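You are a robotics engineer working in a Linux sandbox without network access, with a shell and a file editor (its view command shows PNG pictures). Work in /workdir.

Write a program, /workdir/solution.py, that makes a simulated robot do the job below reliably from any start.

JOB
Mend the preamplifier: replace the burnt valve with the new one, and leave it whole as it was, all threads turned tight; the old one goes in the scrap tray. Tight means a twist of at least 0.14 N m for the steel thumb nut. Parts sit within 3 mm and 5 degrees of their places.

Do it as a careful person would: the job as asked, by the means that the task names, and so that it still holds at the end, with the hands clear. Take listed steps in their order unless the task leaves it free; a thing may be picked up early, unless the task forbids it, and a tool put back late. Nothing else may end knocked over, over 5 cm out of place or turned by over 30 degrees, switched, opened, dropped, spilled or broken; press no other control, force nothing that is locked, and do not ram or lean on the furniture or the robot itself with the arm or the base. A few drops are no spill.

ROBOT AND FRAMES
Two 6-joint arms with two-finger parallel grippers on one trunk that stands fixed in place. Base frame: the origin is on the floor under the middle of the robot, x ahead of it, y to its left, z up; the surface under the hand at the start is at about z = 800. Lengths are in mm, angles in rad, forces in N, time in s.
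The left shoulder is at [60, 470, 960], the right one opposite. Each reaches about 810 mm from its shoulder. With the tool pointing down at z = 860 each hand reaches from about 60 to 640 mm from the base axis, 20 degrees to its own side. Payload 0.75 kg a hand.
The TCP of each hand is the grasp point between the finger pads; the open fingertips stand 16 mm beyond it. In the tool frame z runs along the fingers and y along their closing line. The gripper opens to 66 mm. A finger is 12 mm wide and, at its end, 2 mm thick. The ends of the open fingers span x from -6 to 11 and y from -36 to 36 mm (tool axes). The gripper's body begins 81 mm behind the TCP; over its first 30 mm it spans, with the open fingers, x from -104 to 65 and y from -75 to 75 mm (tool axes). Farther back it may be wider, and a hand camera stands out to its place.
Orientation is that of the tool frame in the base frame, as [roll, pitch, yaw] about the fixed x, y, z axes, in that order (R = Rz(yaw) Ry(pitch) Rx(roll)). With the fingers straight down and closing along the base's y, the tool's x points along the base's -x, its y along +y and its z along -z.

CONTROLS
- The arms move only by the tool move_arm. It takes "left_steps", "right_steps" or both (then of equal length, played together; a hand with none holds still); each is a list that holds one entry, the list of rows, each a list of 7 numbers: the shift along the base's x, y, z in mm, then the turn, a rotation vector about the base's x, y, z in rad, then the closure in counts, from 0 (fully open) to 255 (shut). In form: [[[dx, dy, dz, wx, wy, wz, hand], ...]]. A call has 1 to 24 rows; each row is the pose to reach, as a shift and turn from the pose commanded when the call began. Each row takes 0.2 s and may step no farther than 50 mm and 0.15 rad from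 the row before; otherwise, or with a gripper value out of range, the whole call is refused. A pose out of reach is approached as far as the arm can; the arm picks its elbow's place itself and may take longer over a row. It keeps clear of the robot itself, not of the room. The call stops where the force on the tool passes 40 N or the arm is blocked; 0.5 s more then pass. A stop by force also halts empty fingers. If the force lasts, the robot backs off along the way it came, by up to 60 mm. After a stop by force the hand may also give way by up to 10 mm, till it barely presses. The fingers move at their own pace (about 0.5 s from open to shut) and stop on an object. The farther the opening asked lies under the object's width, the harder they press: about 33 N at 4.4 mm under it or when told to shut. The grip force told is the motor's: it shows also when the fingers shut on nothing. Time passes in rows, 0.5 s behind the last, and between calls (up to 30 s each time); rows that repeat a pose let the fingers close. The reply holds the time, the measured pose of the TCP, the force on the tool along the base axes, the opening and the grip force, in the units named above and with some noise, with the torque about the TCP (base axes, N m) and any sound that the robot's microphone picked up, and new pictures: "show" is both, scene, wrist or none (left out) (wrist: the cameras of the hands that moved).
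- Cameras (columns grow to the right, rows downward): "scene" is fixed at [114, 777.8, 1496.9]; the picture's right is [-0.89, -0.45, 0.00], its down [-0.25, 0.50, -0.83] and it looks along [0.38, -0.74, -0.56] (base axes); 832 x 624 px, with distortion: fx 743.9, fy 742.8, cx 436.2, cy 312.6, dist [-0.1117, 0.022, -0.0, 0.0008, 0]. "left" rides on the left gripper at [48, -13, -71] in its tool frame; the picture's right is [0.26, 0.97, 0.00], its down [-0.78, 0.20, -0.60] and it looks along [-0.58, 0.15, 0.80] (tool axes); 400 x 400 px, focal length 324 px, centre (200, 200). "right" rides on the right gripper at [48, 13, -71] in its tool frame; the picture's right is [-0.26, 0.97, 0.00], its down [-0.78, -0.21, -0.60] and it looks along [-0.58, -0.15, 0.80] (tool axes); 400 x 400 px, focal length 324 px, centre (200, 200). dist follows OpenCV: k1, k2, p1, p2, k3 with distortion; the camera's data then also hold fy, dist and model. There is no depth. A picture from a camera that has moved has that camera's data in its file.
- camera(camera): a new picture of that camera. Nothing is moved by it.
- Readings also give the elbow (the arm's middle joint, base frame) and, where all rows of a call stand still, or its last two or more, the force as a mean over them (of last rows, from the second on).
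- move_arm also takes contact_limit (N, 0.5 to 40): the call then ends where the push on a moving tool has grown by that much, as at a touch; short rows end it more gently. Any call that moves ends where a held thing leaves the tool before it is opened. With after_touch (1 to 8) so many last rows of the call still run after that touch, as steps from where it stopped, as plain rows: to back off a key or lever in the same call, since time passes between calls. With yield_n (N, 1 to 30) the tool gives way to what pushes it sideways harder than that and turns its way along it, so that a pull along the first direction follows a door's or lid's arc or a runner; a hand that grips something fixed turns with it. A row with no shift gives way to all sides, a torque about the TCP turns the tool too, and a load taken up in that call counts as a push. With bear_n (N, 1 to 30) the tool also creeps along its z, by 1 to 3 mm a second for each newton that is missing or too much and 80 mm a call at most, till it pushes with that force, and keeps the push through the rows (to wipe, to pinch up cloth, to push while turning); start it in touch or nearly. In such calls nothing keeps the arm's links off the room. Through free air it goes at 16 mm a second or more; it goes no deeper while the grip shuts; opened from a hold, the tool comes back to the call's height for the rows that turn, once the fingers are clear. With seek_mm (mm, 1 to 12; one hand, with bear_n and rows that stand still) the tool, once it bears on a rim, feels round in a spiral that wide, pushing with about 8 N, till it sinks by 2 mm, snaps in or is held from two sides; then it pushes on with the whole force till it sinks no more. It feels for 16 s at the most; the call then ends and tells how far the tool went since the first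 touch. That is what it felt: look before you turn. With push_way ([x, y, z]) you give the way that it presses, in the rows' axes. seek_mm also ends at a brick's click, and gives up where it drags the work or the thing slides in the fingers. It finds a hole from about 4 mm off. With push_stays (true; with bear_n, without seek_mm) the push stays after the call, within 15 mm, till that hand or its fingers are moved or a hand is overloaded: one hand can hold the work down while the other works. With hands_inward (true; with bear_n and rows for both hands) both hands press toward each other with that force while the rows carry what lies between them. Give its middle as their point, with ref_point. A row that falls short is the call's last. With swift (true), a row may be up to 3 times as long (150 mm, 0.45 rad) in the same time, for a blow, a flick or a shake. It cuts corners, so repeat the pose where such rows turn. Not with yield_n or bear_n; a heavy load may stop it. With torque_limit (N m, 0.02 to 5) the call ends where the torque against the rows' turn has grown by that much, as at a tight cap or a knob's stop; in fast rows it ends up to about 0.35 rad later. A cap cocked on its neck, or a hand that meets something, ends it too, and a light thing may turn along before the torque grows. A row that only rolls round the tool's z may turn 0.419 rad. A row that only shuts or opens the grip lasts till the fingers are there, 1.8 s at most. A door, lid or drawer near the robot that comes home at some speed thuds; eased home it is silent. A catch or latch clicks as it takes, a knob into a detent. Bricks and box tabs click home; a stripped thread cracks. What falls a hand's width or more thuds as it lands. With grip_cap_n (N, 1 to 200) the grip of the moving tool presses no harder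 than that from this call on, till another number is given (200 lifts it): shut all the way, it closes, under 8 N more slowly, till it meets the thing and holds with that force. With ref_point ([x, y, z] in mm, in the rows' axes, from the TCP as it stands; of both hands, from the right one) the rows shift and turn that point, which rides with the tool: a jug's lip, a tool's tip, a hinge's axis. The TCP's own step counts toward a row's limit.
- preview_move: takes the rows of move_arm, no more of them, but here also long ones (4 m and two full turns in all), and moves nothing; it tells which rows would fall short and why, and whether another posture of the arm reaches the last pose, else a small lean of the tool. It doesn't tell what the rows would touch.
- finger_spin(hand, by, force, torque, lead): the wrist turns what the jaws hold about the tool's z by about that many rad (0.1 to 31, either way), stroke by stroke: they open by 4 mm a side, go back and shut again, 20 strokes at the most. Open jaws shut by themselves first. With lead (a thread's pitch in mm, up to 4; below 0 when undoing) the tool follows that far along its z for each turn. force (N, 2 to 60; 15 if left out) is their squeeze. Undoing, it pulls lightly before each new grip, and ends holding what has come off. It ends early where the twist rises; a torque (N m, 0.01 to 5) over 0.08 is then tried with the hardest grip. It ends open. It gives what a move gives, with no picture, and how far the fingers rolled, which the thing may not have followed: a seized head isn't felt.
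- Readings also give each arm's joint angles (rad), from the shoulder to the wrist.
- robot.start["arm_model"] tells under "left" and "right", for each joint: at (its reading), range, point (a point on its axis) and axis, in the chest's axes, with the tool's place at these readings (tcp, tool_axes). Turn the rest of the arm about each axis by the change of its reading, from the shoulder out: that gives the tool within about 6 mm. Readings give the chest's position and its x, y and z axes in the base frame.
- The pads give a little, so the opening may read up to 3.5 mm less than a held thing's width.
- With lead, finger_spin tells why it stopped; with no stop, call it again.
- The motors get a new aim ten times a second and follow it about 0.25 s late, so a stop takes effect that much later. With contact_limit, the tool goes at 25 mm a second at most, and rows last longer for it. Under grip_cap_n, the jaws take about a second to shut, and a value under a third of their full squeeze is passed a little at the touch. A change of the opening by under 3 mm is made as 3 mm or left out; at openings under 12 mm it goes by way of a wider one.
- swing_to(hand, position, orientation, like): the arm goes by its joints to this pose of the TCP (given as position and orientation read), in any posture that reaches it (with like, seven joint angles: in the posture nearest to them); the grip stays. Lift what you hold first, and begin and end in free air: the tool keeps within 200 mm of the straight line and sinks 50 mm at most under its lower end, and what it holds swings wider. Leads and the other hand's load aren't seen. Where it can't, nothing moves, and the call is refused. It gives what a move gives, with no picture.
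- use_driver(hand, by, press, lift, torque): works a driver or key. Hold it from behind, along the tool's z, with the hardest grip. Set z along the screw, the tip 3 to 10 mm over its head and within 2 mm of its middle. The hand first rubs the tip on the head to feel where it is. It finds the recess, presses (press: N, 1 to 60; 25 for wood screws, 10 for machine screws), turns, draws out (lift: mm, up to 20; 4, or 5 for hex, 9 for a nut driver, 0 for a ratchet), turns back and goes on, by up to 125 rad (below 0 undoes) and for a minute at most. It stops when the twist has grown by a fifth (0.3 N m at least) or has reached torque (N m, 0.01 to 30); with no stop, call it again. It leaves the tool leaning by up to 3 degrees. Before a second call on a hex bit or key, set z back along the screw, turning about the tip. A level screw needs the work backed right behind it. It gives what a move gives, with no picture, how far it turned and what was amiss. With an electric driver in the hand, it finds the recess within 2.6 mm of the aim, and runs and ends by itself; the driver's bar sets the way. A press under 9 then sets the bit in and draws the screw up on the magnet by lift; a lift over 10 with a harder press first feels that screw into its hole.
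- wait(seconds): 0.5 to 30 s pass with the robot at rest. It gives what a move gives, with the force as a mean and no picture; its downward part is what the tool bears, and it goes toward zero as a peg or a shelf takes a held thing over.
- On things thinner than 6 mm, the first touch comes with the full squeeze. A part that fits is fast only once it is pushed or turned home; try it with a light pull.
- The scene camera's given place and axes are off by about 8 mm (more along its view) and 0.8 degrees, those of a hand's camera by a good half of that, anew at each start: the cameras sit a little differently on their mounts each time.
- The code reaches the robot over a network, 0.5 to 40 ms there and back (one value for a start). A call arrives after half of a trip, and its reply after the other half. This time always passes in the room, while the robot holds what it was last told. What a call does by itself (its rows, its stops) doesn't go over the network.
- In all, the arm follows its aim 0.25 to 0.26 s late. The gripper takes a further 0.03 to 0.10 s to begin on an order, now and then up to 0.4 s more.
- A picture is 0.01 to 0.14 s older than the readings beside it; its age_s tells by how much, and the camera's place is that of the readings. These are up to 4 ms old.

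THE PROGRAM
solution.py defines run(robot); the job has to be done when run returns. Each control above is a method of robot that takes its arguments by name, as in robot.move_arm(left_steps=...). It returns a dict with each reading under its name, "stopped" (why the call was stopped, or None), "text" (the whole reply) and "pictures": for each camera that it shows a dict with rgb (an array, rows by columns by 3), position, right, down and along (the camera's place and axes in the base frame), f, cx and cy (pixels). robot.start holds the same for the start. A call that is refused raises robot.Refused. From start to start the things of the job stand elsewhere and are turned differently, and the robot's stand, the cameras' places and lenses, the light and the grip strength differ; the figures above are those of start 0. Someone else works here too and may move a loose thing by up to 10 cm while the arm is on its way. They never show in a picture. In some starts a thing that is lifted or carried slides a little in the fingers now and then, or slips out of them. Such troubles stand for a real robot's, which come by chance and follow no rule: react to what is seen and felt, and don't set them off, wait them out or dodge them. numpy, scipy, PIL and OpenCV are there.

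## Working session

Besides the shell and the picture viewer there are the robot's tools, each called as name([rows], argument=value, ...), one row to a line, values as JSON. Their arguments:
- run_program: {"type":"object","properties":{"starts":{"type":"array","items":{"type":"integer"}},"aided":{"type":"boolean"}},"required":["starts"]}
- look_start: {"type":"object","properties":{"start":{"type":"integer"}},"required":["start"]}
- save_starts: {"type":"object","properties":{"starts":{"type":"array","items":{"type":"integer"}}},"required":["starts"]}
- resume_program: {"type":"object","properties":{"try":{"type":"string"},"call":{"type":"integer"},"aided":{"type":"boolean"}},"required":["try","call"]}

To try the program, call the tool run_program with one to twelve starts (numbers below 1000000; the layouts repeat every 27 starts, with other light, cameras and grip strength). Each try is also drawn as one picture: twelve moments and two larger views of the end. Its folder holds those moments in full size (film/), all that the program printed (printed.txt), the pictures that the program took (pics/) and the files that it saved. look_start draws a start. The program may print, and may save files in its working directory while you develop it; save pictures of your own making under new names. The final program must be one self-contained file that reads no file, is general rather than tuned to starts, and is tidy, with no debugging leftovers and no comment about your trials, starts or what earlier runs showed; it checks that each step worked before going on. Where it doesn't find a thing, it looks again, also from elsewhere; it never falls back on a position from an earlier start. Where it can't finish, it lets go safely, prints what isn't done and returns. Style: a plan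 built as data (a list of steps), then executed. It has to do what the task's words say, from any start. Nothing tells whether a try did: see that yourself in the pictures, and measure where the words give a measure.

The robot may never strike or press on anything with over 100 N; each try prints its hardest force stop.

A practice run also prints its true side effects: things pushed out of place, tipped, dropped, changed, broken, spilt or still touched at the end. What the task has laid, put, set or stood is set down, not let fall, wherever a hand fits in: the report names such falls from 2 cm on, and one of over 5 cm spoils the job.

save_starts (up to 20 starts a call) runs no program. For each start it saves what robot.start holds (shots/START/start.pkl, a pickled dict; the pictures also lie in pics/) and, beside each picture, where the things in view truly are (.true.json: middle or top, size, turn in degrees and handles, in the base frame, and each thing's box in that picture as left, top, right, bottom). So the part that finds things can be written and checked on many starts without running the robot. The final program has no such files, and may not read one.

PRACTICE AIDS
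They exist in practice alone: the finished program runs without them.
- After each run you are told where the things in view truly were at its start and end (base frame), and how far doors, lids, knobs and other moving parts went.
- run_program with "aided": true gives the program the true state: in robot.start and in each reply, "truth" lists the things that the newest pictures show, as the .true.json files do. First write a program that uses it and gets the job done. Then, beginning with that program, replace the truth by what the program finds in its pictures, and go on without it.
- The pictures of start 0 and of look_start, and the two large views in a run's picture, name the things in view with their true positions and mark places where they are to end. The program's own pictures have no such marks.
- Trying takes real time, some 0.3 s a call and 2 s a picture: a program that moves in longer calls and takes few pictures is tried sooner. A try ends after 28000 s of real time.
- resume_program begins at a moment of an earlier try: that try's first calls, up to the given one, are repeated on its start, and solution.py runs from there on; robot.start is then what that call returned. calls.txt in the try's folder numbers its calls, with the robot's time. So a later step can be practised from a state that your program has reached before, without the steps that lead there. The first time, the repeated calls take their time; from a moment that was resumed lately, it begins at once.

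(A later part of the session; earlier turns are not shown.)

```bash
cd /workdir; cat src/10_geometry.py src/20_shapes.py
```

```text
"""Mend the preamplifier: change its burnt valve and put every part back.

Places are given in the amplifier's frame: the origin is on the floor under the
middle socket, x runs from the front panel to the back, y to the left, z up (mm).
Each arm learns where it is in that frame from the edges that its camera sees.
"""
from dataclasses import dataclass, replace
from itertools import product

import cv2
import numpy as np
from numpy.linalg import inv, norm, solve
from scipy.linalg import block_diag, eigvalsh
from scipy.ndimage import gaussian_filter1d, maximum_filter1d
from scipy.spatial.transform import Rotation

PLAN = [
    ("find_work", "amplifier"),
    ("take_off", "left nut"),
    ("take_off", "right nut"),
    ("take_off", "guard"),
    ("take_off", "can"),
    ("scrap", "burnt valve"),
    ("put_on", "new valve"),
    ("put_on", "can"),
    ("put_on", "guard"),
    ("put_on", "left nut"),
    ("put_on", "right nut"),
    ("inspect", "amplifier"),
]
ATTEMPTS = 6
DEG = np.pi / 180
YAWS = np.arange(-180, 180, 15) * DEG


class Mishap(Exception):
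    """A step did not work out; it is begun anew from what can be seen."""


# ---------------------------------------------------------------- poses

def turned(vector):
    return Rotation.from_rotvec(vector).as_matrix()


def pose(position=(0, 0, 0), rotation=np.eye(3)):
    frame = np.eye(4)
    frame[:3, :3], frame[:3, 3] = rotation, position
    return frame


def upright(x=0, y=0, z=0, yaw=0):
    return pose((x, y, z), turned((0, 0, yaw)))


def raised(frame, by):
    return pose((0, 0, by)) @ frame


def nudged(frame, step):
    """The frame shifted by step[:3] and turned on the spot by step[3:]."""
    return pose(frame[:3, 3] + step[:3], turned(step[3:]) @ frame[:3, :3])


def between(to, start):
    """The step that nudges `start` onto `to`."""
    turn = Rotation.from_matrix(to[:3, :3] @ start[:3, :3].T).as_rotvec()
    return np.r_[to[:3, 3] - start[:3, 3], turn]


def about(point, turn):
    rotation = turned(turn)
    return pose(point - rotation @ point, rotation)


def moved(frame, points):
    return np.asarray(points) @ frame[:3, :3].T + frame[:3, 3]


def unit(vectors):
    return vectors / np.maximum(norm(vectors, axis=-1, keepdims=True), 1e-9)


def heading(vector):
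    return np.arctan2(vector[1], vector[0])


def lean_of(frame):
    return np.arccos(np.clip(frame[2, 2], -1, 1))


def slopes(function, size, step=1e-5):
    """The Jacobian of a function at zero."""
    origin = function(np.zeros(size))
    return np.stack([(function(step * way) - origin) / step for way in np.eye(size)], -1)


def spread(*sigmas):
    return np.diag(np.concatenate([np.atleast_1d(sigma) for sigma in sigmas]) ** 2.0)


# ---------------------------------------------------------------- shapes

TABLE, BOARD = 800.0, 815.0
ANY = np.zeros(3)
BLUER = np.array([-1, 0, 1]) / np.sqrt(2)
LIGHTER = np.ones(3) / np.sqrt(3)


class Shape:
    """Edges to look for, and upright boxes and cylinders that hide or obstruct."""

    def __init__(self):
        self.edges = np.zeros((0, 9))       # point, direction, change of colour across it
        self.boxes = np.zeros((0, 6))       # low corner, high corner
        self.cylinders = np.zeros((0, 6))   # x, y, radius, bottom, top, points on each flank
        self.domes = np.zeros((0, 5))       # x, y, z of the base, radius, height

    def add(self, points, ways, change):
        rows = np.hstack(np.broadcast_arrays(points, ways, change))
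        self.edges = np.vstack([self.edges, rows])

    def line(self, start, end, count, change=ANY):
        start, end = np.array(start, float), np.array(end, float)
        parts = (np.arange(count)[:, None] + 0.5) / count
        self.add(start + parts * (end - start), unit(end - start), change)

    def ring(self, x, y, z, radius, count=40, change=ANY):
        angles = np.arange(count) * 2 * np.pi / count
        out = np.c_[np.cos(angles), np.sin(angles), 0 * angles]
        self.add((x, y, z) + radius * out, np.cross((0, 0, 1), out), change)

    def box(self, xs, ys, zs):
        self.boxes = np.vstack([self.boxes, np.sort([xs, ys, zs]).T.ravel()])

    def cylinder(self, x, y, radius, bottom, top, flank=0):
        self.cylinders = np.vstack([self.cylinders, (x, y, radius, bottom, top, flank)])

    def dome(self, x, y, z, radius, height):
        self.domes = np.vstack([self.domes, (x, y, z, radius, height)])

    def include(self, other, frame):
        """Add another shape that stands square to this one."""
        self.add(moved(frame, other.edges[:, :3]), other.edges[:, 3:6] @ frame[:3, :3].T, other.edges[:, 6:])
        for box in other.boxes:
            self.box(*moved(frame, box.reshape(2, 3)).T)
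        for x, y, radius, bottom, top, flank in other.cylinders:
            x, y, z = moved(frame, (x, y, 0))
            self.cylinder(x, y, radius, bottom + z, top + z, flank)
        for dome in other.domes:
            self.dome(*moved(frame, dome[:3]), *dome[3:])
        return self

    def edges_from(self, eye):
        """The edges, with the outlines of cylinders and domes as seen from the eye."""
        seen = Shape()
        for x, y, radius, bottom, top, count in self.cylinders[self.cylinders[:, 5] > 0]:
            way = eye[:2] - (x, y)
            half = np.arccos(min(1, radius / max(norm(way), 1e-6)))
            for angle in (heading(way) - half, heading(way) + half):
                spot = (x + radius * np.cos(angle), y + radius * np.sin(angle))
                seen.line((*spot, bottom), (*spot, top), int(count))
        angles = (np.arange(20)[:, None] + 0.5) * np.pi / 20
        for *centre, radius, height in self.domes:
            scale = np.array([radius, radius, height])
            way = (eye - centre) / scale
            sight, depth = unit(way), 1 / max(norm(way), 1.01)
            aside = unit(np.cross((1e-6, 0, 1), sight))
            halves = ((np.cross(aside, (0, 0, 1)), 0), (np.cross(sight, aside), depth))   # near base, far limb
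            for out, inset in halves:
                arc = inset * sight + np.sqrt(1 - inset ** 2) * (np.cos(angles) * aside + np.sin(angles) * out)
                seen.add(centre + scale * arc, unit(scale * (np.cos(angles) * out - np.sin(angles) * aside)), ANY)
        return np.vstack([self.edges, seen.edges])

    def hides(self, points, eye, slack=0.25):
        """Which points have a solid between them and the eye."""
        start, ray = points[:, None], (eye - points)[:, None] + 1e-9
        near = (self.boxes[:, :3] + slack - start) / ray
        far = (self.boxes[:, 3:] - slack - start) / ray
        enter, leave = np.minimum(near, far).max(-1), np.maximum(near, far).min(-1)
        hidden = (np.maximum(enter, 0) < np.minimum(leave, 1)).any(1)
        offset = start[..., :2] - self.cylinders[:, :2]
        a, b = (ray[..., :2] ** 2).sum(-1), (offset * ray[..., :2]).sum(-1)
        c = (offset ** 2).sum(-1) - (self.cylinders[:, 2] - slack) ** 2
        root = np.sqrt(np.maximum(b * b - a * c, 0))
        near = (self.cylinders[:, 3] + slack - start[..., 2]) / ray[..., 2]
        far = (self.cylinders[:, 4] - slack - start[..., 2]) / ray[..., 2]
        enter = np.maximum((-b - root) / a, np.minimum(near, far))
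        leave = np.minimum((-b + root) / a, np.maximum(near, far))
        return hidden | (np.maximum(enter, 0) < np.minimum(leave, 1)).any(1)

    def gaps(self, points):
        """How near each point is to each solid, or to the space under it."""
        flat, z = points[:, None, :2], points[:, None, 2]
        beside = np.maximum(self.boxes[:, :2] - flat, flat - self.boxes[:, 3:5])
        aside = np.hstack([norm(np.maximum(beside, 0), axis=-1),
                           norm(flat - self.cylinders[:, :2], axis=-1) - self.cylinders[:, 2]])
        above = z - np.r_[self.boxes[:, 5], self.cylinders[:, 4]]
        return np.hypot(np.maximum(aside, 0), np.maximum(above, 0))

    def tops(self, points):
        """The height of the highest box under each point."""
        flat = points[:, None, :2]
        over = ((flat > self.boxes[:, :2] - 4) & (flat < self.boxes[:, 3:5] + 4)).all(-1)
        return np.where(over, self.boxes[:, 5], -TABLE).max(1, initial=-TABLE)


def chassis_shape():
    shape, plate, cheek = Shape(), 859.4, 860.5
    shape.box((-44, 105), (-110, 110), (BOARD, plate))
    shape.line((-44, 110, plate), (-44, -110, plate), 90, BLUER)
    shape.line((105, -110, plate), (105, 110, plate), 70, BLUER)
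    shape.box((61, 102), (-42, 42), (plate, 909))                       # transformer
    shape.cylinder(0, 0, 11.65, plate, 866.7)                           # socket
    shape.ring(0, 0, 866.7, 11.65)
    shape.ring(0, 0, 866.7, 6.45, 30)
    for side in (-1, 1):
        inner, outer = 110 * side, 119.8 * side
        shape.box((-46, 106.5), (inner, outer), (BOARD, cheek))         # wooden cheek
        shape.line((-44, inner, cheek), (105, inner, cheek), 60, -side * BLUER)
        shape.line((-46, outer, cheek), (106.5, outer, cheek), 60)
        shape.line((-46, outer, BOARD), (106.5, outer, BOARD), 30)
        for x, y in ((-46, inner), (-46, outer), (106.5, outer)):
            shape.line((x, y, BOARD + 3), (x, y, cheek - 2), 14)
        shape.box((-57, -44), (66 * side, 86 * side), (829, 849))       # knob
        shape.cylinder(80.5, 78 * side, 13.3, plate, 901.8)             # capacitor
        shape.ring(80.5, 78 * side, 901.8, 13.3, 32)
        shape.cylinder(0, 90 * side, 4.6, plate, 940, 20)               # post and its stud
        shape.cylinder(0, 90 * side, 2.5, 940, 953)
        for radius, top in ((10.7, 922), (8, 929), (4, 933)):           # tall valve
            shape.cylinder(0, 50 * side, radius, plate, top)
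    return shape


def guard_shape():
    shape, top = Shape(), 16.8
    for side in (-1, 1):
        shape.box((75 * side, 105 * side), (-25.9, 25.9), (top - 1.5, top))
        shape.box((-75, 75), (23 * side, 26 * side), (0.5, top))
        shape.line((105 * side, -25.9, top), (105 * side, 25.9, top), 20)
        shape.line((75 * side, -23, top), (75 * side, 23, top), 16)
        shape.line((-105, 25.9 * side, top), (105, 25.9 * side, top), 64)
        shape.line((-75, 26 * side, 0.5), (75, 26 * side, 0.5), 50)
    for x in 13.2 * np.arange(-5, 6):
        shape.box((x - 3, x + 3), (-23, 23), (15.5, 17))
        for side in (-3, 3):
            shape.line((x + side, -23, 17), (x + side, 23, 17), 5)
    return shape


def nut_shape():
    shape = Shape()
    shape.cylinder(0, 0, 11, 4.3, 14, 5)
    shape.ring(0, 0, 14, 11)
    shape.ring(0, 0, 4.3, 11.1)
    shape.cylinder(0, 0, 7, 0, 4.3, 2)              # boss
    shape.ring(0, 0, 0, 7, 12)
    for z in (0, 14):
        shape.ring(0, 0, z, 2.4, 28)
    return shape


def can_shape():
    shape = Shape()
    shape.cylinder(0, 0, 14.2, 0, 60, 16)
    shape.ring(0, 0, 60, 14.2)
    shape.ring(0, 0, 60, 5.9, 20)
    shape.ring(0, 0, 0, 14.2)
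    shape.ring(0, 0, 0, 12.8, 20)
    return shape


def valve_shape(clear):
    shape = Shape()
    for angle in np.arange(10) * np.pi / 5:         # pins
        shape.line(*(moved(upright(yaw=angle), (5.9, 0, z)) for z in (1, 7)), 3)
    shape.cylinder(0, 0, 10, 8.4, 9.2)              # foot of the glass
    shape.ring(0, 0, 8.9, 10.25, 24)
    shape.dome(0, 0, 43.2, 10.1, 6.2)
    shape.cylinder(0, 0, 1.4, 48, 53, 3)            # pip
    shape.ring(0, 0, 53, 1, 8)
    if clear:
        shape.cylinder(0, 0, 10.1, 39.6, 43.2, 3)   # silvered cap
        shape.cylinder(0, 0, 5, 15, 40)             # electrodes between two mica discs
        shape.cylinder(0, 0, 8, 15, 15.5)
        shape.ring(0, 0, 15.35, 9.06, 40)
        shape.ring(0, 0, 36.4, 8.72, 36)
    else:
        shape.cylinder(0, 0, 10.15, 8.9, 43.2, 14)
    return shape


def holder_shape():
    shape = Shape()
    shape.cylinder(0, 0, 19.9, 0, 12)
    shape.ring(0, 0, 12, 19.9, 60)
    shape.ring(0, 0, 0, 19.9, 60)
    return shape


def tray_shape():
    shape = Shape()
    for side in (-1, 1):
        shape.box((52 * side, 55 * side), (-42.5, 42.5), (0, 26))
        shape.box((-55, 55), (39.5 * side, 42.5 * side), (0, 26))
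    return shape


def stand_shape():
    shape = Shape()
    shape.box((-400, 215), (-900, 900), (0, 840))       # with the berth that the robot gives it
    return shape


def bench_shape():
    shape = Shape()
    shape.box((-155, 135), (-310, 370), (TABLE, BOARD))
    shape.box((-160, 500), (-900, 900), (0, TABLE))
    for rise in range(0, 265, 38):                  # the leaflet leans back on its stand
        shape.box((138 + 0.73 * rise, 380), (-90, 390), (TABLE, TABLE + rise + 38))
    return shape


@dataclass
class Kind:
    """What the hand has to know of a part; heights count from its foot."""
    shape: Shape
    fixing: str     # "thread", "plug" or "rest"
    height: float
    pinch: float    # height at which the pads take it
    width: float    # the gripper's reading when it holds the part
    opening: float  # the gripper's opening on the way to and from it
    draw: float     # how far it has to move straight up to get clear of its seat
    mouth: float    # height over its seat at which the close fit begins
    sink: float     # how far it sinks into that under a light push, at the least
    porch: tuple    # x and greatest y of the place by way of which it leaves and enters the amplifier
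    rim: float = 0      # how far aside of its seat it can be set down on the rim
    crown: float = 0    # height of the top on which fingertips can press
    round: bool = True


NUT = Kind(nut_shape(), "thread", 14, 12, 20.2, 31, 11, 11, 3, (0, 150), rim=5)
GUARD = Kind(guard_shape(), "rest", 17, 12, 51.2, 66, 13, 12.7, 5, (5, 250), round=False)
CAN = Kind(can_shape(), "plug", 60, 46, 27.1, 44, 55, 7.2, 3, (-75, 0), crown=60)
OLD_VALVE = Kind(valve_shape(clear=False), "plug", 53, 34, 19.1, 34, 8, 7.4, 1.3, (-70, 0))
NEW_VALVE = Kind(valve_shape(clear=True), "plug", 53, 24, 19.1, 30, 8, 7.4, 1.3, (-70, 0), rim=5, crown=51)


@dataclass
class Thing:
    name: str
    shape: Shape
    place: np.ndarray
    state: str = "loose"        # or "mounted", "placed" (not yet fast), "held", "lost", "fallen", "scrapped"
    kind: Kind = None
    seat: np.ndarray = None     # where a part belongs

    def points(self, place=np.eye(4)):
        """Points all over a part, if it were at that place."""
        rims = [(x + radius * np.cos(angle), y + radius * np.sin(angle), z)
                for x, y, radius, *ends, _ in self.shape.cylinders for z in ends for angle in YAWS[::2]]
        return moved(place, np.vstack([self.shape.edges[::3, :3], *rims, (0, 0, 0)]))

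    def middle(self, place):
        return moved(place, (0, 0, self.kind.height / 2))

    def resting(self, x, y, level, yaw=0, lean=0):
        """A part's place with its middle over that point of a level surface."""
        place = upright(x, y, 0, yaw) @ pose(rotation=turned((0, lean, 0))) @ upright(z=-self.kind.height / 2)
        return raised(place, level - self.points(place)[:, 2].min())

    def settled(self, place, level):
        """The nearest place in which a part stands or lies square on a level surface."""
        quarters = round(lean_of(place) / (np.pi / 2))
        yaw = heading(place[:, 2]) if quarters == 1 else heading(place[:, 1]) - np.pi / 2
        return self.resting(*self.middle(place)[:2], level, yaw, quarters * np.pi / 2)

    def off_seat(self, place):
        return norm(place[:2, 3] - self.seat[:2, 3])

    def is_near_seat(self, place):
        return lean_of(place) < 8 * DEG and self.off_seat(place) < 3.5 and abs(place[2, 3] - self.seat[2, 3]) < 7.5

    def flipped(self, place):
        """The place with foot and top changed over."""
        return place @ pose((0, 0, self.kind.height), turned((0, np.pi, 0)))


def things_of_the_job():
    def part(name, kind, seat):
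        return Thing(name, kind.shape, seat, "mounted", kind, seat)

    socket = upright(0, 0, 862)
    things = [
        Thing("amplifier", chassis_shape(), upright(), "mounted"),
        part("left nut", NUT, upright(0, 90, 942)),
        part("right nut", NUT, upright(0, -90, 942)),
        part("guard", GUARD, upright(0, 0, 925, -np.pi / 2)),
        part("can", CAN, upright(0, 0, 861)),
        part("burnt valve", OLD_VALVE, socket),
        Thing("new valve", NEW_VALVE.shape, upright(-80, -210, BOARD + 5), "loose", NEW_VALVE, socket),
        Thing("holder", holder_shape(), upright(-80, -210, BOARD)),
        Thing("bench", bench_shape(), upright()),
    ]
    return {thing.name: thing for thing in things}
```

```bash
cd /workdir; cat src/30_vision.py; cat dev_solution.py; cat devrun.py
```

```text
# ---------------------------------------------------------------- seeing

SURE = 0.55     # share of a shape's edges that a picture must show
RANDOM = np.random.default_rng(0)


def sample(image, pixels):
    grid = (pixels.reshape(len(pixels), -1, 2) - 0.5).astype(np.float32)
    return cv2.remap(image, grid, None, cv2.INTER_LINEAR).reshape(*pixels.shape[:-1], -1)


class View:
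    """A picture, its colour gradients and a mask of what the hand hides in it."""

    def __init__(self, picture):
        rgb = np.asarray(picture["rgb"], np.float32)
        self.size = np.array(rgb.shape[1::-1])
        self.focal, self.centre = picture["f"], np.array([picture["cx"], picture["cy"]])
        u, _, vt = np.linalg.svd(np.array([picture[axis] for axis in ("right", "down", "along")]).T)
        self.told = pose(picture["position"], u @ vt)
        self.tone = np.log(cv2.GaussianBlur(rgb, (0, 0), 0.9) + 25)
        self.gradients = [cv2.Sobel(self.tone, cv2.CV_32F, *way, scale=1 / 8) for way in ((1, 0), (0, 1))]
        self.hidden = np.zeros(rgb.shape[:2], np.uint8)

    def project(self, camera, points):
        local = moved(inv(camera), points)
        return local[..., :2] / np.maximum(local[..., 2:], 1) * self.focal + self.centre

    def on_plane(self, camera, pixels, z):
        """Where the rays through these pixels meet the level plane at height z."""
        rays = np.c_[(pixels - self.centre) / self.focal, np.ones(len(pixels))] @ camera[:3, :3].T
        return camera[:3, 3] + rays * ((z - camera[2, 3]) / np.minimum(rays[:, 2:], -0.05))

    def hide(self, camera, points, margin=5):
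        outline = cv2.convexHull(np.clip(self.project(camera, points), -3000, 3000).astype(np.int32))
        cv2.fillConvexPoly(self.hidden, outline, 1)
        cv2.polylines(self.hidden, [outline], True, 1, 2 * margin)

    def shows(self, pixels, border=3):
        inside = ((pixels > border) & (pixels < self.size - border)).all(-1)
        index = np.clip(pixels, 0, self.size - 1).astype(int)
        return inside & (self.hidden[index[..., 1], index[..., 0]] == 0)

    def contrast(self, pixels, normals, changes):
        """How clearly an edge with that normal and change of colour runs through each pixel."""
        gx, gy = (sample(gradient, pixels) for gradient in self.gradients)
        nx, ny = normals[..., :1], normals[..., 1:]
        across, along = gx * nx + gy * ny, gy * nx - gx * ny
        strength = np.where(changes.any(-1), (across * changes).sum(-1), norm(across, axis=-1))
        return np.maximum(strength - 0.7 * norm(along, axis=-1), 0)


class Outline:
    """The edges of a shape that a camera can see, as they should lie in its picture."""

    def __init__(self, view, shape, camera):
        edges = shape.edges_from(camera[:3, 3])
        depth = moved(inv(camera), edges[:, :3])[:, 2]
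        pixels = view.project(camera, edges[:, :3])
        ways = view.project(camera, edges[:, :3] + edges[:, 3:6]) - pixels
        seen = (depth > 10) & view.shows(pixels) & (norm(ways, axis=1) * depth / view.focal > 0.15)
        seen[seen] = ~shape.hides(edges[seen, :3], camera[:3, 3])
        self.view, self.camera, self.count = view, camera, int(seen.sum())
        self.points, self.pixels, self.changes = edges[seen, :3], pixels[seen], edges[seen, 6:]
        self.ways = unit(ways[seen])
        self.normals = self.ways[:, ::-1] * (1, -1)

    def offsets(self, reach):
        """How far across each edge the picture has one, and how clear that one is (0 to 1)."""
        steps = np.arange(-reach - 1, reach + 1.01, 0.5)
        normals, changes = self.normals[:, None], self.changes[:, None]
        pixels = self.pixels[:, None] + steps[:, None] * normals
        profile = np.mean([self.view.contrast(pixels + aside * self.ways[:, None], normals, changes)
                           for aside in (-1.2, 0, 1.2)], 0) * self.view.shows(pixels, 1)
        middle = profile[:, 1:-1]
        peaks = (middle >= profile[:, :-2]) & (middle > profile[:, 2:]) & (middle > 0.025)
        merit = peaks * np.sqrt(np.minimum(middle, 0.3)) * np.exp(-0.5 * (steps[1:-1] / (0.6 * reach)) ** 2)
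        rows, best = np.arange(self.count), merit.argmax(1)
        before, peak, after = (profile[rows, best + k] for k in range(3))
        offsets = steps[best + 1] + 0.25 * (before - after) / np.minimum(before - 2 * peak + after, -1e-9)
        found = merit[rows, best] > 0
        return np.where(found, offsets, 0), found * np.minimum(peak / 0.08, 1)

    def sensitivity(self, frame):
        """How the edges move across themselves when a frame that carries the camera is nudged."""
        carried = inv(frame) @ self.camera
        return slopes(lambda step: (self.view.project(nudged(frame, step) @ carried, self.points)
                                    * self.normals).sum(1), 6)

    def meets(self, pixels, some=slice(None)):
        """How well the edges meet the picture's in each of several layouts (edges, layouts, 2)."""
        met = self.view.contrast(pixels, self.normals[some, None], self.changes[some, None])
        return np.mean(np.minimum(met, 0.1) * self.view.shows(pixels, 1), 0)

    def best_shifts(self, span):
        """Shifts of the whole outline in the picture, those that meet most edges first."""
        steps = np.arange(-span, span + 1, 2.0)
        shifts = np.stack(np.meshgrid(steps, steps), -1).reshape(-1, 2)
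        some = slice(None, None, max(1, self.count // 300))
        score = self.meets(self.pixels[some, None] + shifts, some).reshape(len(steps), -1).astype(np.float32)
        return shifts[summits(cv2.GaussianBlur(score, (0, 0), 0.7), 3)]

    def best_nudge(self, prior, span=40, size=3000):
        """The nudge of the camera that meets most edges, found by sampling ever more closely."""
        if self.count < 20:
            return np.zeros(6)
        some = slice(None, None, max(1, self.count // 300))
        normals, changes = self.normals[some, None], self.changes[some, None]
        slope = self.sensitivity(self.camera)[some]
        pixels = self.pixels[some, None] + np.arange(-span, span + 1.0)[:, None] * normals
        met = np.minimum(self.view.contrast(pixels, normals, changes), 0.1) * self.view.shows(pixels, 1)
        met *= 1 + changes.any(-1)
        cloud = RANDOM.multivariate_normal(np.zeros(6), inv(prior + slope.T @ slope / len(slope) / 12 ** 2), size)
        for blur in np.geomspace(5, 1, 7):
            soft = gaussian_filter1d(maximum_filter1d(met, int(blur) | 1), 0.7 * blur)
            soft -= soft.mean(1, keepdims=True)
            soft[:, [0, -1]] = 0
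            columns = np.clip(np.rint(slope @ cloud.T) + span, 0, 2 * span).astype(int)
            best = cloud[np.argsort(-np.take_along_axis(soft, columns, 1).sum(0))[:size // 15]]
            a, b, c = best[RANDOM.integers(len(best), size=(3, size))]
            cloud = np.vstack([best, a + 0.35 * (b - c)])
        return best[0]


def summits(score, size):
    """Flat indices of the local maxima of a map, the highest first."""
    index = np.flatnonzero(score == cv2.dilate(score, np.ones((size, size))))
    return index[np.argsort(-score.ravel()[index])]


@dataclass
class Fit:
    frame: np.ndarray
    information: np.ndarray = None
    support: float = 0.0    # share of the expected edges that the picture shows
    count: int = 0
    least: float = 0.0      # the same share, among the edges of the direction that is shown worst

    def merit(self):
        return self.support * self.count ** 0.25


def align(outlines, guess, prior, reaches, start):
    """Move the camera till the outlines that it should see lie on the pictures' edges."""
    fit = Fit(start)
    for reach in reaches:
        seen = [outline for outline in outlines(fit.frame) if outline.count >= 8]
        if not seen:
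            return Fit(guess)
        offsets, weights = np.hstack([outline.offsets(reach) for outline in seen])
        slope = np.vstack([outline.sensitivity(fit.frame) for outline in seen])
        step, astray = np.zeros(6), between(fit.frame, guess)
        for _ in range(5):
            trust = 0.25 * weights / (1 + ((offsets - slope @ step) / (0.25 * reach)) ** 2) ** 2
            information = slope.T @ (trust[:, None] * slope)
            step = solve(information + prior, slope.T @ (trust * offsets) - prior @ astray)
        met, normals = weights * (np.abs(offsets - slope @ step) < 1), np.vstack([outline.normals for outline in seen])
        least = eigvalsh(normals.T * met @ normals, normals.T @ normals + np.eye(2))[0]
        fit = Fit(nudged(fit.frame, step), information, met.mean(), len(met), least)
    return fit


def fit_camera(view, shape, guess, prior, span):
    """The camera's pose in the shape's frame, sought up to `span` pixels from the guess."""
    def outlines(camera):
        return [Outline(view, shape, camera)]

    fits, outline = [Fit(guess)], Outline(view, shape, guess)
    for right, down in outline.best_shifts(span)[:1 + span // 20] if outline.count >= 20 else ():
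        start = nudged(guess, np.r_[0, 0, 0, guess[:3, :3] @ (down, -right, 0) * 0.85 / view.focal])
        fits.append(align(outlines, guess, prior, (8, 6, 5, 4, 3, 2, 2) if span > 20 else (5, 4, 3, 2, 2), start))
        for _ in range(2 if span > 30 else 0):
            start = nudged(start, Outline(view, shape, start).best_nudge(prior))
            fits.append(align(outlines, guess, prior, (6, 4, 3, 2, 2), start))
            start = max(fits, key=Fit.merit).frame
    return max(fits, key=Fit.merit)


def camera_prior(eye, doubt):
    """What is known of the camera in a thing's frame, given the covariance of the thing's pose."""
    lever = np.eye(6)
    lever[:3, 3:] = -np.cross(np.eye(3), eye[:3, 3])
    return inv(lever @ doubt @ lever.T)


def fit_part(view, part, camera, guess, span, rise=1.5, tilt=0.3 * DEG):
    """A part's pose near the guess, whose height and tilt may be off by about that much."""
    eye, rotation = inv(guess) @ camera, guess[:3, :3]
    turn = (0.1 if part.kind.round else 5) * DEG
    doubt = block_diag(rotation.T @ spread(8, 8, rise) @ rotation, spread(tilt, tilt, turn))
    fit = fit_camera(view, part.shape, eye, camera_prior(eye, doubt), span)
    return replace(fit, frame=camera @ inv(fit.frame))


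def fit_jointly(shots, part, guess, rise=4.0, tilt=8 * DEG):
    """A part's pose near the guess that suits several views at once, and how well they show it there."""
    anchor, rotation = pose(part.middle(guess)), block_diag(guess[:3, :3], guess[:3, :3])
    prior = rotation.T @ inv(spread(4, 4, rise, tilt, tilt, 8 * DEG)) @ rotation
    prior[5, 5] += 1e5 * part.kind.round

    def outlines(frame):
        return [Outline(view, part.shape, frame @ inv(anchor) @ camera) for view, camera in shots]

    view, camera = shots[-1]
    starts = guess, fit_part(view, part, camera, guess, 16, 0.7 * rise, tilt / 2).frame
    fits = [align(outlines, inv(guess) @ anchor, prior, (10, 8, 6, 4, 3, 3), inv(start) @ anchor) for start in starts]
    place = anchor @ inv(max(fits, key=Fit.merit).frame)
    fits = [fit_part(view, part, camera, place, 0) for view, camera in shots]
    return Fit(place, least=np.mean([fit.least for fit in fits]))


def rise_seen(view, part, camera):
    """How far straight over its seat the view shows a part."""
    outline, rises = Outline(view, part.shape, inv(part.seat) @ camera), np.arange(-1, 7, 0.5)
    pixels = view.project(camera, moved(part.seat, outline.points)[:, None] + rises[:, None] * (0, 0, 1))
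    return rises[outline.meets(pixels).argmax()] if outline.count >= 20 else 0


def edge_maps(view):
    """For each of twelve directions of an edge's normal, where the picture has such an edge."""
    pixels = np.stack(np.meshgrid(*map(np.arange, view.size)), -1) + 0.5
    maps = [np.minimum(view.contrast(pixels, np.array([np.cos(angle), np.sin(angle)]), ANY), 0.1)
            * view.shows(pixels) for angle in np.arange(12) * np.pi / 12]
    return np.array([cv2.dilate(layer, np.ones((3, 3))) for layer in maps])


def blurred(maps, sigma):
    return np.array([cv2.GaussianBlur(layer, (0, 0), sigma) for layer in maps])


def looked_up(maps, pixels, normals):
    columns, rows = np.moveaxis(np.clip(pixels, 0, np.array(maps.shape[:0:-1]) - 1).astype(int), -1, 0)
    return maps[np.rint(np.arctan2(normals[..., 1], normals[..., 0]) * 12 / np.pi).astype(int) % 12, rows, columns]


def tumbled_places(shots, part, around):
    """The places, tilted any way, where the guard's top face would explain most edges in all the views."""
    top = part.shape.edges[part.shape.edges[:, 2] > part.kind.height - 1][::4] - np.eye(9)[2] * part.kind.height
    extent = np.array([100, 130, 75, 0.6, 0.9, 0.9])    # of x, y, z, yaw, pitch and roll
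    middle = np.array([*around, 890, heading(part.seat[:, 0]), 0, 0])
    broods = middle + extent * RANDOM.triangular(-1, (0, 0, 0.7, 0, 0, 0), 1, (40000, 1, 6))
    broods[::4, 0, [2, 4, 5]] = BOARD + part.kind.height, 0, 0
    maps = [edge_maps(view) for view, _ in shots]
    for keep, blur in zip(np.geomspace(600, 10, 14).astype(int), np.geomspace(4, 0.7, 14)):
        cloud, score = np.vstack(broods), 0
        rotations = Rotation.from_euler("ZYX", cloud[:, 3:]).as_matrix()
        points, ways = (top[:, k:k + 3] @ rotations.transpose(0, 2, 1) for k in (0, 3))
        for (view, camera), layers in zip(shots, maps):
            pixels, ahead = (view.project(camera, cloud[:, None, :3] + at) for at in (points, points + ways))
            facing = np.clip((unit(camera[:3, 3] - cloud[:, :3]) * rotations[..., 2]).sum(1), 0, 0.6)
            layers = blurred(layers - layers.mean(0), blur)
            score += facing * looked_up(layers, pixels, (ahead - pixels)[..., ::-1] * (1, -1)).mean(1)
        score = score.reshape(len(broods), -1)
        parents = broods[np.arange(len(broods)), score.argmax(1)][np.argsort(-score.max(1))[:keep]]
        steps = RANDOM.normal(size=(keep, 8000 // keep, 6)) * RANDOM.random((keep, 8000 // keep, 1))
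        steps[:, 0] = 0
        broods = parents[:, None] + steps * (2.5 * blur, 8 + 4 * blur, 2.5 * blur, *np.array([0.02, 0.04, 0.06]) * blur)
    return [pose(at[:3], Rotation.from_euler("ZYX", at[3:]).as_matrix()) @ upright(z=-part.kind.height) for at in parents]


def likely_places(view, part, camera, attitudes, ground):
    """The places where a part, in one of the attitudes on a point of the ground, would explain most edges."""
    maps = edge_maps(view)
    maps = blurred(maps, 0.6) - 0.7 * blurred(maps, 7)     # edges in clutter count for less
    tiles, found = np.unique(ground // 50, axis=0, return_inverse=True)[1].ravel(), []
    for points in (ground[tiles == tile] for tile in range(tiles.max(initial=-1) + 1)):
        middle = points.mean(0)
        for attitude in attitudes:
            outline = Outline(view, part.shape, inv(pose(middle) @ attitude) @ camera)
            if outline.count >= 25:
                some = slice(None, None, 1 + outline.count // 70)
< truncated lines 272-276 >
...  for _, place in sorted(found, key=lambda scored: -scored[0])[:300]:
        if sum(norm(part.middle(place) - part.middle(other)) < 15 for other in places) < 4:
            places.append(place)
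    return places[:24]


def fit_slide(view, shape, camera, guess):
    """A gripped thing's pose, which may have slid and swung between the pads since the guess."""
    eye = inv(guess) @ camera
    outline = Outline(view, shape, eye)
    if outline.count < 15:
        return Fit(guess)
    grid = np.array(list(product(np.arange(-4, 4.1, 0.4), np.arange(-9, 7.1, 0.5), np.arange(-10, 10.1, 1.25) * DEG)))
    shifts, swings = np.insert(grid[:, :2], 1, 0, axis=1), turned(grid[:, 2:] * (0, 1, 0))
    some = slice(None, None, max(1, outline.count // 100))
    met = outline.meets(view.project(eye, np.einsum("kij,nj->nki", swings, outline.points[some]) + shifts), some)
    oddness = norm(grid / (3, 4, 4 * DEG), axis=1)
    prior = camera_prior(eye, spread(2, 0.25, 3, 0.4 * DEG, 3 * DEG, 0.3 * DEG))
    fits = []
    for index in [oddness.argmin(), *np.argsort(0.06 * met.max() * oddness - met)[:6]]:
        start = inv(pose(shifts[index], swings[index])) @ eye
        fit = align(lambda at: [Outline(view, shape, at)], eye, prior, (3, 2, 2, 1.5), start)
        fits.append((fit.support - 0.05 * oddness[index], fit))
    fit = max(fits, key=lambda scored: scored[0])[1]
    return replace(fit, frame=camera @ inv(fit.frame))


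def blue_patches(view, camera):
    """Places that would put the amplifier's blue top plate where the picture is blue."""
    xs, ys = np.arange(100, 800, 10.0), np.arange(-500, 600, 10.0)
    plane = np.stack(np.broadcast_arrays(xs[:, None], ys, 859.0), -1)
    pixels = view.project(camera, plane)
    tone = sample(view.tone, pixels)
    blueness = tone[..., 2] - tone[..., 0]
    seen = view.shows(pixels)
    blue = seen * np.clip((blueness - np.median(blueness[seen]) - 0.22) / 0.15, 0, 1)
    footprint, front_strip = np.full((25, 29), -0.7), np.zeros((25, 29))
    footprint[8:, 3:-3], front_strip[8:12, 3:-3] = 0.2, 1
    score = sum(cv2.filter2D(layer, -1, pattern, borderType=cv2.BORDER_CONSTANT)
                for layer, pattern in ((blue, footprint), (1.5 * blue - 0.5 * seen, front_strip)))
    return [upright(*plane.reshape(-1, 3)[index, :2]) for index in summits(score, 7)[:3]]


def is_red(tone):
    return tone[..., 0] - tone[..., 1:].max(-1) > 0.42


def share_covered(view, camera, tray):
    """How much of the tray's red floor is covered by something."""
    floor = np.array(list(product(range(-44, 45, 2), range(-32, 33, 2), [10])))
    pixels = view.project(camera, moved(tray.place, floor))
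    return np.mean(~is_red(sample(view.tone, pixels[view.shows(pixels)])))


def red_tray(view, camera):
    """The place of the largest red patch, and whether it has the tray's outline; or None."""
    red = is_red(view.tone) & (view.hidden == 0)
    red = cv2.morphologyEx(red.astype(np.uint8), cv2.MORPH_OPEN, np.ones((3, 3)))
    patches = []
    for contour in cv2.findContours(red, cv2.RETR_EXTERNAL, cv2.CHAIN_APPROX_NONE)[0]:
        rim = view.on_plane(camera, contour[:, 0] + 0.5, BOARD + 22)[:, :2].astype(np.float32)
        (x, y), sides, angle = cv2.minAreaRect(rim)
        if 1500 < cv2.contourArea(rim) < 16000 and np.hypot(x, y) < 550:
            whole = np.abs(np.sort(sides) - (89, 114)).max() < 13
            yaw = (angle + 90 * (sides[0] < sides[1])) * DEG
            patches.append((whole, cv2.contourArea(rim), upright(x, y, BOARD, yaw)))
    if not patches:
        return None, False
    whole, _, place = max(patches, key=lambda patch: patch[:2])
    return place, whole


import sys; sys.path.insert(0,'/workdir')
def run(robot):
    import devrun
    devrun.run(robot,attempts=4)
"""Dev harness: traces the job, saves overlays and per-step states."""
import sys,pickle,os,time,traceback
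import numpy as np,cv2
import mend as M
np.set_printoptions(precision=1,suppress=True,linewidth=220)
def six(d): return np.round(d*[1,1,1,57.3,57.3,57.3],1)
class Proxy:
    def __init__(s,robot,n=0): s._r=robot; s.n=n; s.start=robot.start; s.Refused=robot.Refused; s.last=robot.start; s.truth={}; s.pics=0; s.drop=None
    def __getattr__(s,k):
        f=getattr(s._r,k)
        def g(**kw):
            dropped=False
            if s.drop and k=='move_arm':
                key=next(n for n in kw if n.endswith('_steps')); rows=[list(r) for r in kw[key][0]]; kw[key]=[rows]
                if s.drop[0]<len(rows):
                    del rows[s.drop[0]+2:]
                    for row in rows[s.drop[0]:]: row[6]=float(s.drop[1])
                    rows+=[rows[-1]]*min(2,24-len(rows)); dropped=True; s.drop=None
                else: s.drop[0]-=len(rows)
            s.n+=1; r=f(**kw)
            if dropped: r['stopped']='DEV DROP'; JOB.busy[0].opening=66*(1-rows[-1][6]/255)
            s.last={**s.last,**{k:v for k,v in r.items() if k!='pictures' or v}}
            if 'truth' in r and r.get('pictures'): s.truth=r['truth']
            for l in r['text'].split('\n'):
                if l.startswith(('heard','stopped')): log('   !',l[:170])
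            return r
        return g
LOG=open('trace.txt','w'); P=None; JOB=None; LAST=[]
def log(*a):
    print(f"{P.n if P else 0:4d} {P.last['time_s'] if P else 0:5.0f}",*a,file=LOG,flush=True)
def overlay(view,shape,cam,tag):
    im=cv2.resize((255*(np.clip(np.exp(view.tone)-25,0,255)[...,::-1]/255.)**.65).astype(np.uint8),None,fx=2,fy=2,interpolation=cv2.INTER_CUBIC)
    o=M.Outline(view,shape,cam)
    if o.count:
        off,w=o.offsets(2)
        for p,d,ww in zip(o.pixels,off,w): cv2.circle(im,tuple(np.round(p*32-8).astype(int)),16,(0,255,0) if ww>0 and abs(d)<1 else (0,0,255),-1,cv2.LINE_AA,4)
    os.makedirs('ov',exist_ok=True); cv2.imwrite(f'ov/{P.n:04d}_{tag}.jpg',im,[1,85])
def tr(name):
    """True pose of the named thing relative to the chassis' socket (aided runs)."""
    T=P.truth if isinstance(P.truth,list) else P.truth.get('things',[])
    key={'left nut':'steel thumb nut','right nut':'steel thumb nut','guard':'valve guard','can':'screening can','tray':'scrap tray'}.get(name,name)
    return [(t['centre'],t['yaw'],t['tilt']) for t in T if t['name']==key and 'centre' in t]
def held_error(arm):
    """True middle of the held thing less its estimate, in the amplifier's frame; and its true tilt."""
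    T=tr(arm.held.name); C=tr('tall valve')
    if not T: return None
    if len(C)==2: ORIGIN[:]=[M.upright(*np.mean([c[0][:2] for c in C],0),0,np.radians(C[0][1]+90))]
    if not ORIGIN: return None
    k=arm.held.kind; est=M.moved(arm.tool()@arm.hold,(0,0,{14:7,17:8,60:30,53:26.5}[k.height]))
    t=min(T,key=lambda t:M.norm(M.moved(M.inv(ORIGIN[0]),t[0])-est)); return M.moved(M.inv(ORIGIN[0]),t[0])-est,t[2]
ORIGIN=[]; DROPS=[]
def true_mid(part):
    C=tr('tall valve')
    if len(C)==2: ORIGIN[:]=[M.upright(*np.mean([c[0][:2] for c in C],0),0,np.radians(C[0][1]+90))]
    return [(M.moved(M.inv(ORIGIN[0]),t[0]).round().tolist(),t[2]) for t in tr(part.name)] if ORIGIN else None
def keep(view,part,cam,ext,**more):
    arm=JOB.busy[0]
    pickle.dump(dict(n=P.n,cam=cam,name=part.name,pic=P.last['pictures'][arm.side],hidden=np.packbits(view.hidden),true=true_mid(part),**more),open(f'ov/{P.n:04d}.{ext}','wb'))
def wrap(cls,name,after):
    f=getattr(cls,name)
    def g(*a,**k):
        pre=after(None,a,k,True); r=f(*a,**k); after(r,a,k,False,pre); return r
    setattr(cls,name,g)
def hooks():
    def sight(r,a,k,first,pre=None):
        if first: return a[0].tool()
        r=LAST[0]; log('  sight',a[0].side,round(r.support,2),r.count,six(M.between(a[0].tool(),pre)),'at',a[0].tool()[:3,3]); overlay(a[1],a[2],r.frame,'amp')
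        pickle.dump(dict(n=P.n,side=a[0].side,cam=a[0].camera(),fit=r,hidden=np.packbits(a[1].hidden),pic=P.last['pictures'][a[0].side],mounted=[t.name for t in JOB.things.values() if t.state=='mounted']),open(f'ov/{P.n:04d}.amp','wb'))
    wrap(M.Arm,'sight',sight)
    def camera(r,a,k,first,pre=None):
        if not first: LAST[:]=[r]
    wrap(M,'fit_camera',camera)
    def slide(r,a,k,first,pre=None):
        if first: return
        arm=JOB.busy[0]; foot=M.upright(z=-arm.held.kind.pinch)
        log('  slide',f'{r.support:.2f} {six(M.between(M.inv(a[3])@r.frame@foot,foot))}','err',held_error(arm)); overlay(a[0],a[1],M.inv(r.frame)@a[2],'slide')
        pickle.dump(dict(n=P.n,mount=a[2],guess=a[3],name=arm.held.name,width=float(arm.width),pic=P.last['pictures'][arm.side],hidden=np.packbits(a[0].hidden),truth=P.truth,tool=arm.tool()),open(f'ov/{P.n:04d}.slide','wb'))
    wrap(M,'fit_slide',slide)
    def thing(r,a,k,first,pre=None):
        if first: return
        if a[4]!=24: return
        d=M.between(r.frame,a[3]); log('  thing',round(r.support,2),r.count,six(d),'mid',a[1].middle(r.frame),'lean',round(M.lean_of(r.frame)*57.3),true_mid(a[1]) if a[1].state in ('lost','fallen') else '')
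        overlay(a[0],a[1].shape,M.inv(r.frame)@a[2],'thing'+('B' if os.path.exists(f'ov/{P.n:04d}_thing.jpg') else ''))
        keep(a[0],a[1],a[2],'pkl' if not os.path.exists(f'ov/{P.n:04d}.pkl') else 'pklB',guess=a[3],frame=r.frame)
    wrap(M,'fit_part',thing)
    def joint(r,a,k,first,pre=None):
        if first: return
        log('  joint','sq' if len(a)>3 else '  ',len(a[0]),round(r.least,2),'mid',a[1].middle(r.frame),'z',np.round(r.frame[:3,2],2).tolist(),true_mid(a[1]))
        if not os.path.exists(f'ov/{P.n:04d}.joint'): keep(a[0][-1][0],a[1],a[0][-1][1],'joint',guess=a[2],frame=r.frame,k=len(a[0]),things=JOB.things)
    wrap(M,'fit_jointly',joint)
    def likely(r,a,k,first,pre=None):
        if first: return time.time()
        log('  likely',round(time.time()-pre,1),[(a[1].middle(p).round().tolist(),round(M.lean_of(p)*57.3)) for p in r[:1]],true_mid(a[1])); keep(a[0],a[1],a[2],'search',things=JOB.things)
    wrap(M,'likely_places',likely)
    def rise(r,a,k,first,pre=None):
        if not first: log('  rise',r)
    wrap(M,'rise_seen',rise)
    def covered(r,a,k,first,pre=None):
        if not first: log('  covered',round(r,3))
    wrap(M,'share_covered',covered)
    follow0=M.Arm.follow
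    def dropping(arm,path,opening=None):
        if arm.held and len(path)>8 and DROPS and DROPS[0][0]==arm.held.name and JOB.step>=DROPS[0][1] and M.norm(M.between(arm.tool(path[-1]),arm.tool())[:2])>60:
            P.drop=[max(1,int(DROPS.pop(0)[2]*len(path))),255*max(0,1-(arm.width+12)/66)]
        return follow0(arm,path,opening)
    M.Arm.follow=dropping
    def trim(r,a,k,first,pre=None):
        pt=a[2] if len(a)>2 else M.PINCH; e=six(M.between(a[0].tool()@pt,a[1]@pt))
        if first: return e,P.n
        if P.n>pre[1] and k.get('yaw_tolerance')!=1: log('  trim',pre[0],'->',e,P.n-pre[1],r)
    wrap(M.Arm,'trim',trim)
    def follow(r,a,k,first,pre=None):
        if first: return a[0].aim.copy(),a[0].joints.copy()
        arm=a[0]; pickle.dump(dict(n=P.n,side=arm.side,path=np.array(a[1]),aim0=pre[0],q0=pre[1],aim=arm.aim,q=arm.joints,load=arm.load(),held=arm.held and arm.held.name),open('follow.pkl','ab'))
    wrap(M.Arm,'follow',follow)
    def send(r,a,k,first,pre=None):
        if first: return a[0].aim.copy(),a[0].joints.copy()
        arm=a[0]; pickle.dump(dict(n=P.n,side=arm.side,aims=np.array(a[1]),aim0=pre[0],q0=pre[1],aim=arm.aim,q=arm.joints,load=arm.load(),stop=r,width=float(arm.width),t=P.last['time_s']),open('send.pkl','ab'))
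    wrap(M.Arm,'send',send)
    def pull(r,a,k,first,pre=None):
        if not first: log('  pull',a[2],(a[0].tool()@M.PINCH)[:3,3],a[0].force,a[0].width,'lifting',round(a[0].lifting(),1))
    wrap(M.Arm,'pull',pull)
    def roll(r,a,k,first,pre=None):
        if not first and a[2]==0: log('  roll',round(a[1],3),'STOP' if r else '',k.get('pace',''),(a[0].tool()@M.PINCH)[:3,3],a[0].force,'twist',round(a[0].twist(),2),a[0].width,'q6',round(a[0].joints[5],3))
    wrap(M.Arm,'roll',roll)
    def land(r,a,k,first,pre=None):
        if not first: log('  land',round(a[1],1),six(M.between(a[0].tool()@a[0].hold,a[0].held.seat))[:3] if a[0].held else '',a[0].force)
    wrap(M.Arm,'land',land)
    def touch(r,a,k,first,pre=None):
        if not first: log('  touch',round(r,1),six(M.between(M.inv(a[3])@a[1].tool()@a[1].hold,np.eye(4))),'seat',(a[1].tool()@a[1].hold)[:2,3]-a[2].seat[:2,3])
    wrap(M.Job,'touch',touch)
    def mount(r,a,k,first,pre=None):
        if first: return a[0].mount
        log('  mount',six(M.between(a[0].mount,pre)))
    wrap(M.Arm,'fit_mount',mount)
    for n in 'take shut lift release set_down unscrew unplug hover enter settle screw_down tighten'.split():
        def step(r,a,k,first,pre=None,n=n):
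            arm,t=a[1],a[2]
            if not first: log(' ',n,t.name,arm.side,'pinch',(arm.tool()@M.PINCH)[:3,3],'yaw',round(M.heading(-arm.tool()[:,0])*57.3),'tilt',round(np.degrees(np.arccos(-(arm.tool()@M.PINCH)[2,2]))),arm.force,arm.width,tr(t.name) if n in('set_down','take') else '')
        wrap(M.Job,n,step)
    def tray(r,a,k,first,pre=None):
        if not first: log('  tray',r[1],None if r[0] is None else (r[0][:3,3],round(M.heading(r[0][:,0])*57.3)),tr('tray'))
    wrap(M,'red_tray',tray)
    init=M.Mishap.__init__
    def mishap(s,*a): init(s,*a); log('MISHAP',*a)
    M.Mishap.__init__=mishap
def save(job,index):
    for a in job.arms: a.robot=None
    keep=[a.reply for a in job.arms]
    for a in job.arms: a.reply={'text':'','stopped':None}
    pickle.dump((P.n,index,job),open(f'state_{index}.pkl','wb'))
    for a,k in zip(job.arms,keep): a.robot=P; a.reply=k
def run(robot,resume=None,until=99,script=None,attempts=3,drops=()):
    global P,JOB
    hooks(); index=0; DROPS[:]=drops
    if resume:
        n,index,job=pickle.load(open(f'/workdir/runs/{resume[0]}/state_{resume[1]}.pkl','rb')); P=Proxy(robot,n)
        for a in job.arms:
            a.robot=P; d=np.abs(np.delete(robot.start[a.side+'_joint angles'],2)-a.joints).max()
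            if d>0.01: print('RESUME MISMATCH',a.side,round(d,3))
            if not hasattr(a,'extra_sag'): a.extra_sag,a.aim_doubt,a.friction=np.zeros(6),M.spread([1]*3,[.003]*3,[0.003]*6),np.full((2,6),.85)
        for t in job.things.values():
            if t.kind: t.kind=M.things_of_the_job()[t.name].kind; t.shape=t.kind.shape
        job.things['amplifier'].shape=M.chassis_shape(); job.tries=0; job.things.setdefault('stand',M.Thing('stand',M.stand_shape(),job.left.base)); job.things['bench'].shape=M.bench_shape()
    else: P=Proxy(robot); job=M.Job(P)
    JOB=job; M.ATTEMPTS=attempts; t0=time.time()
    try:
        if script: script(job); index=until=-1
        for i in range(index,min(until,len(M.PLAN))):
            job.step=i; save(job,i); log('STEP',i,*M.PLAN[i])
            if not job.attempt(*M.PLAN[i]):
                print('NOT DONE',M.PLAN[i]); job.give_up(); break
        else: save(job,99); print('DONE')
    except Exception: print(traceback.format_exc()[-200:]); log(traceback.format_exc())
    print('calls',P.n,'time',P.last['time_s'],'real',round(time.time()-t0))
```

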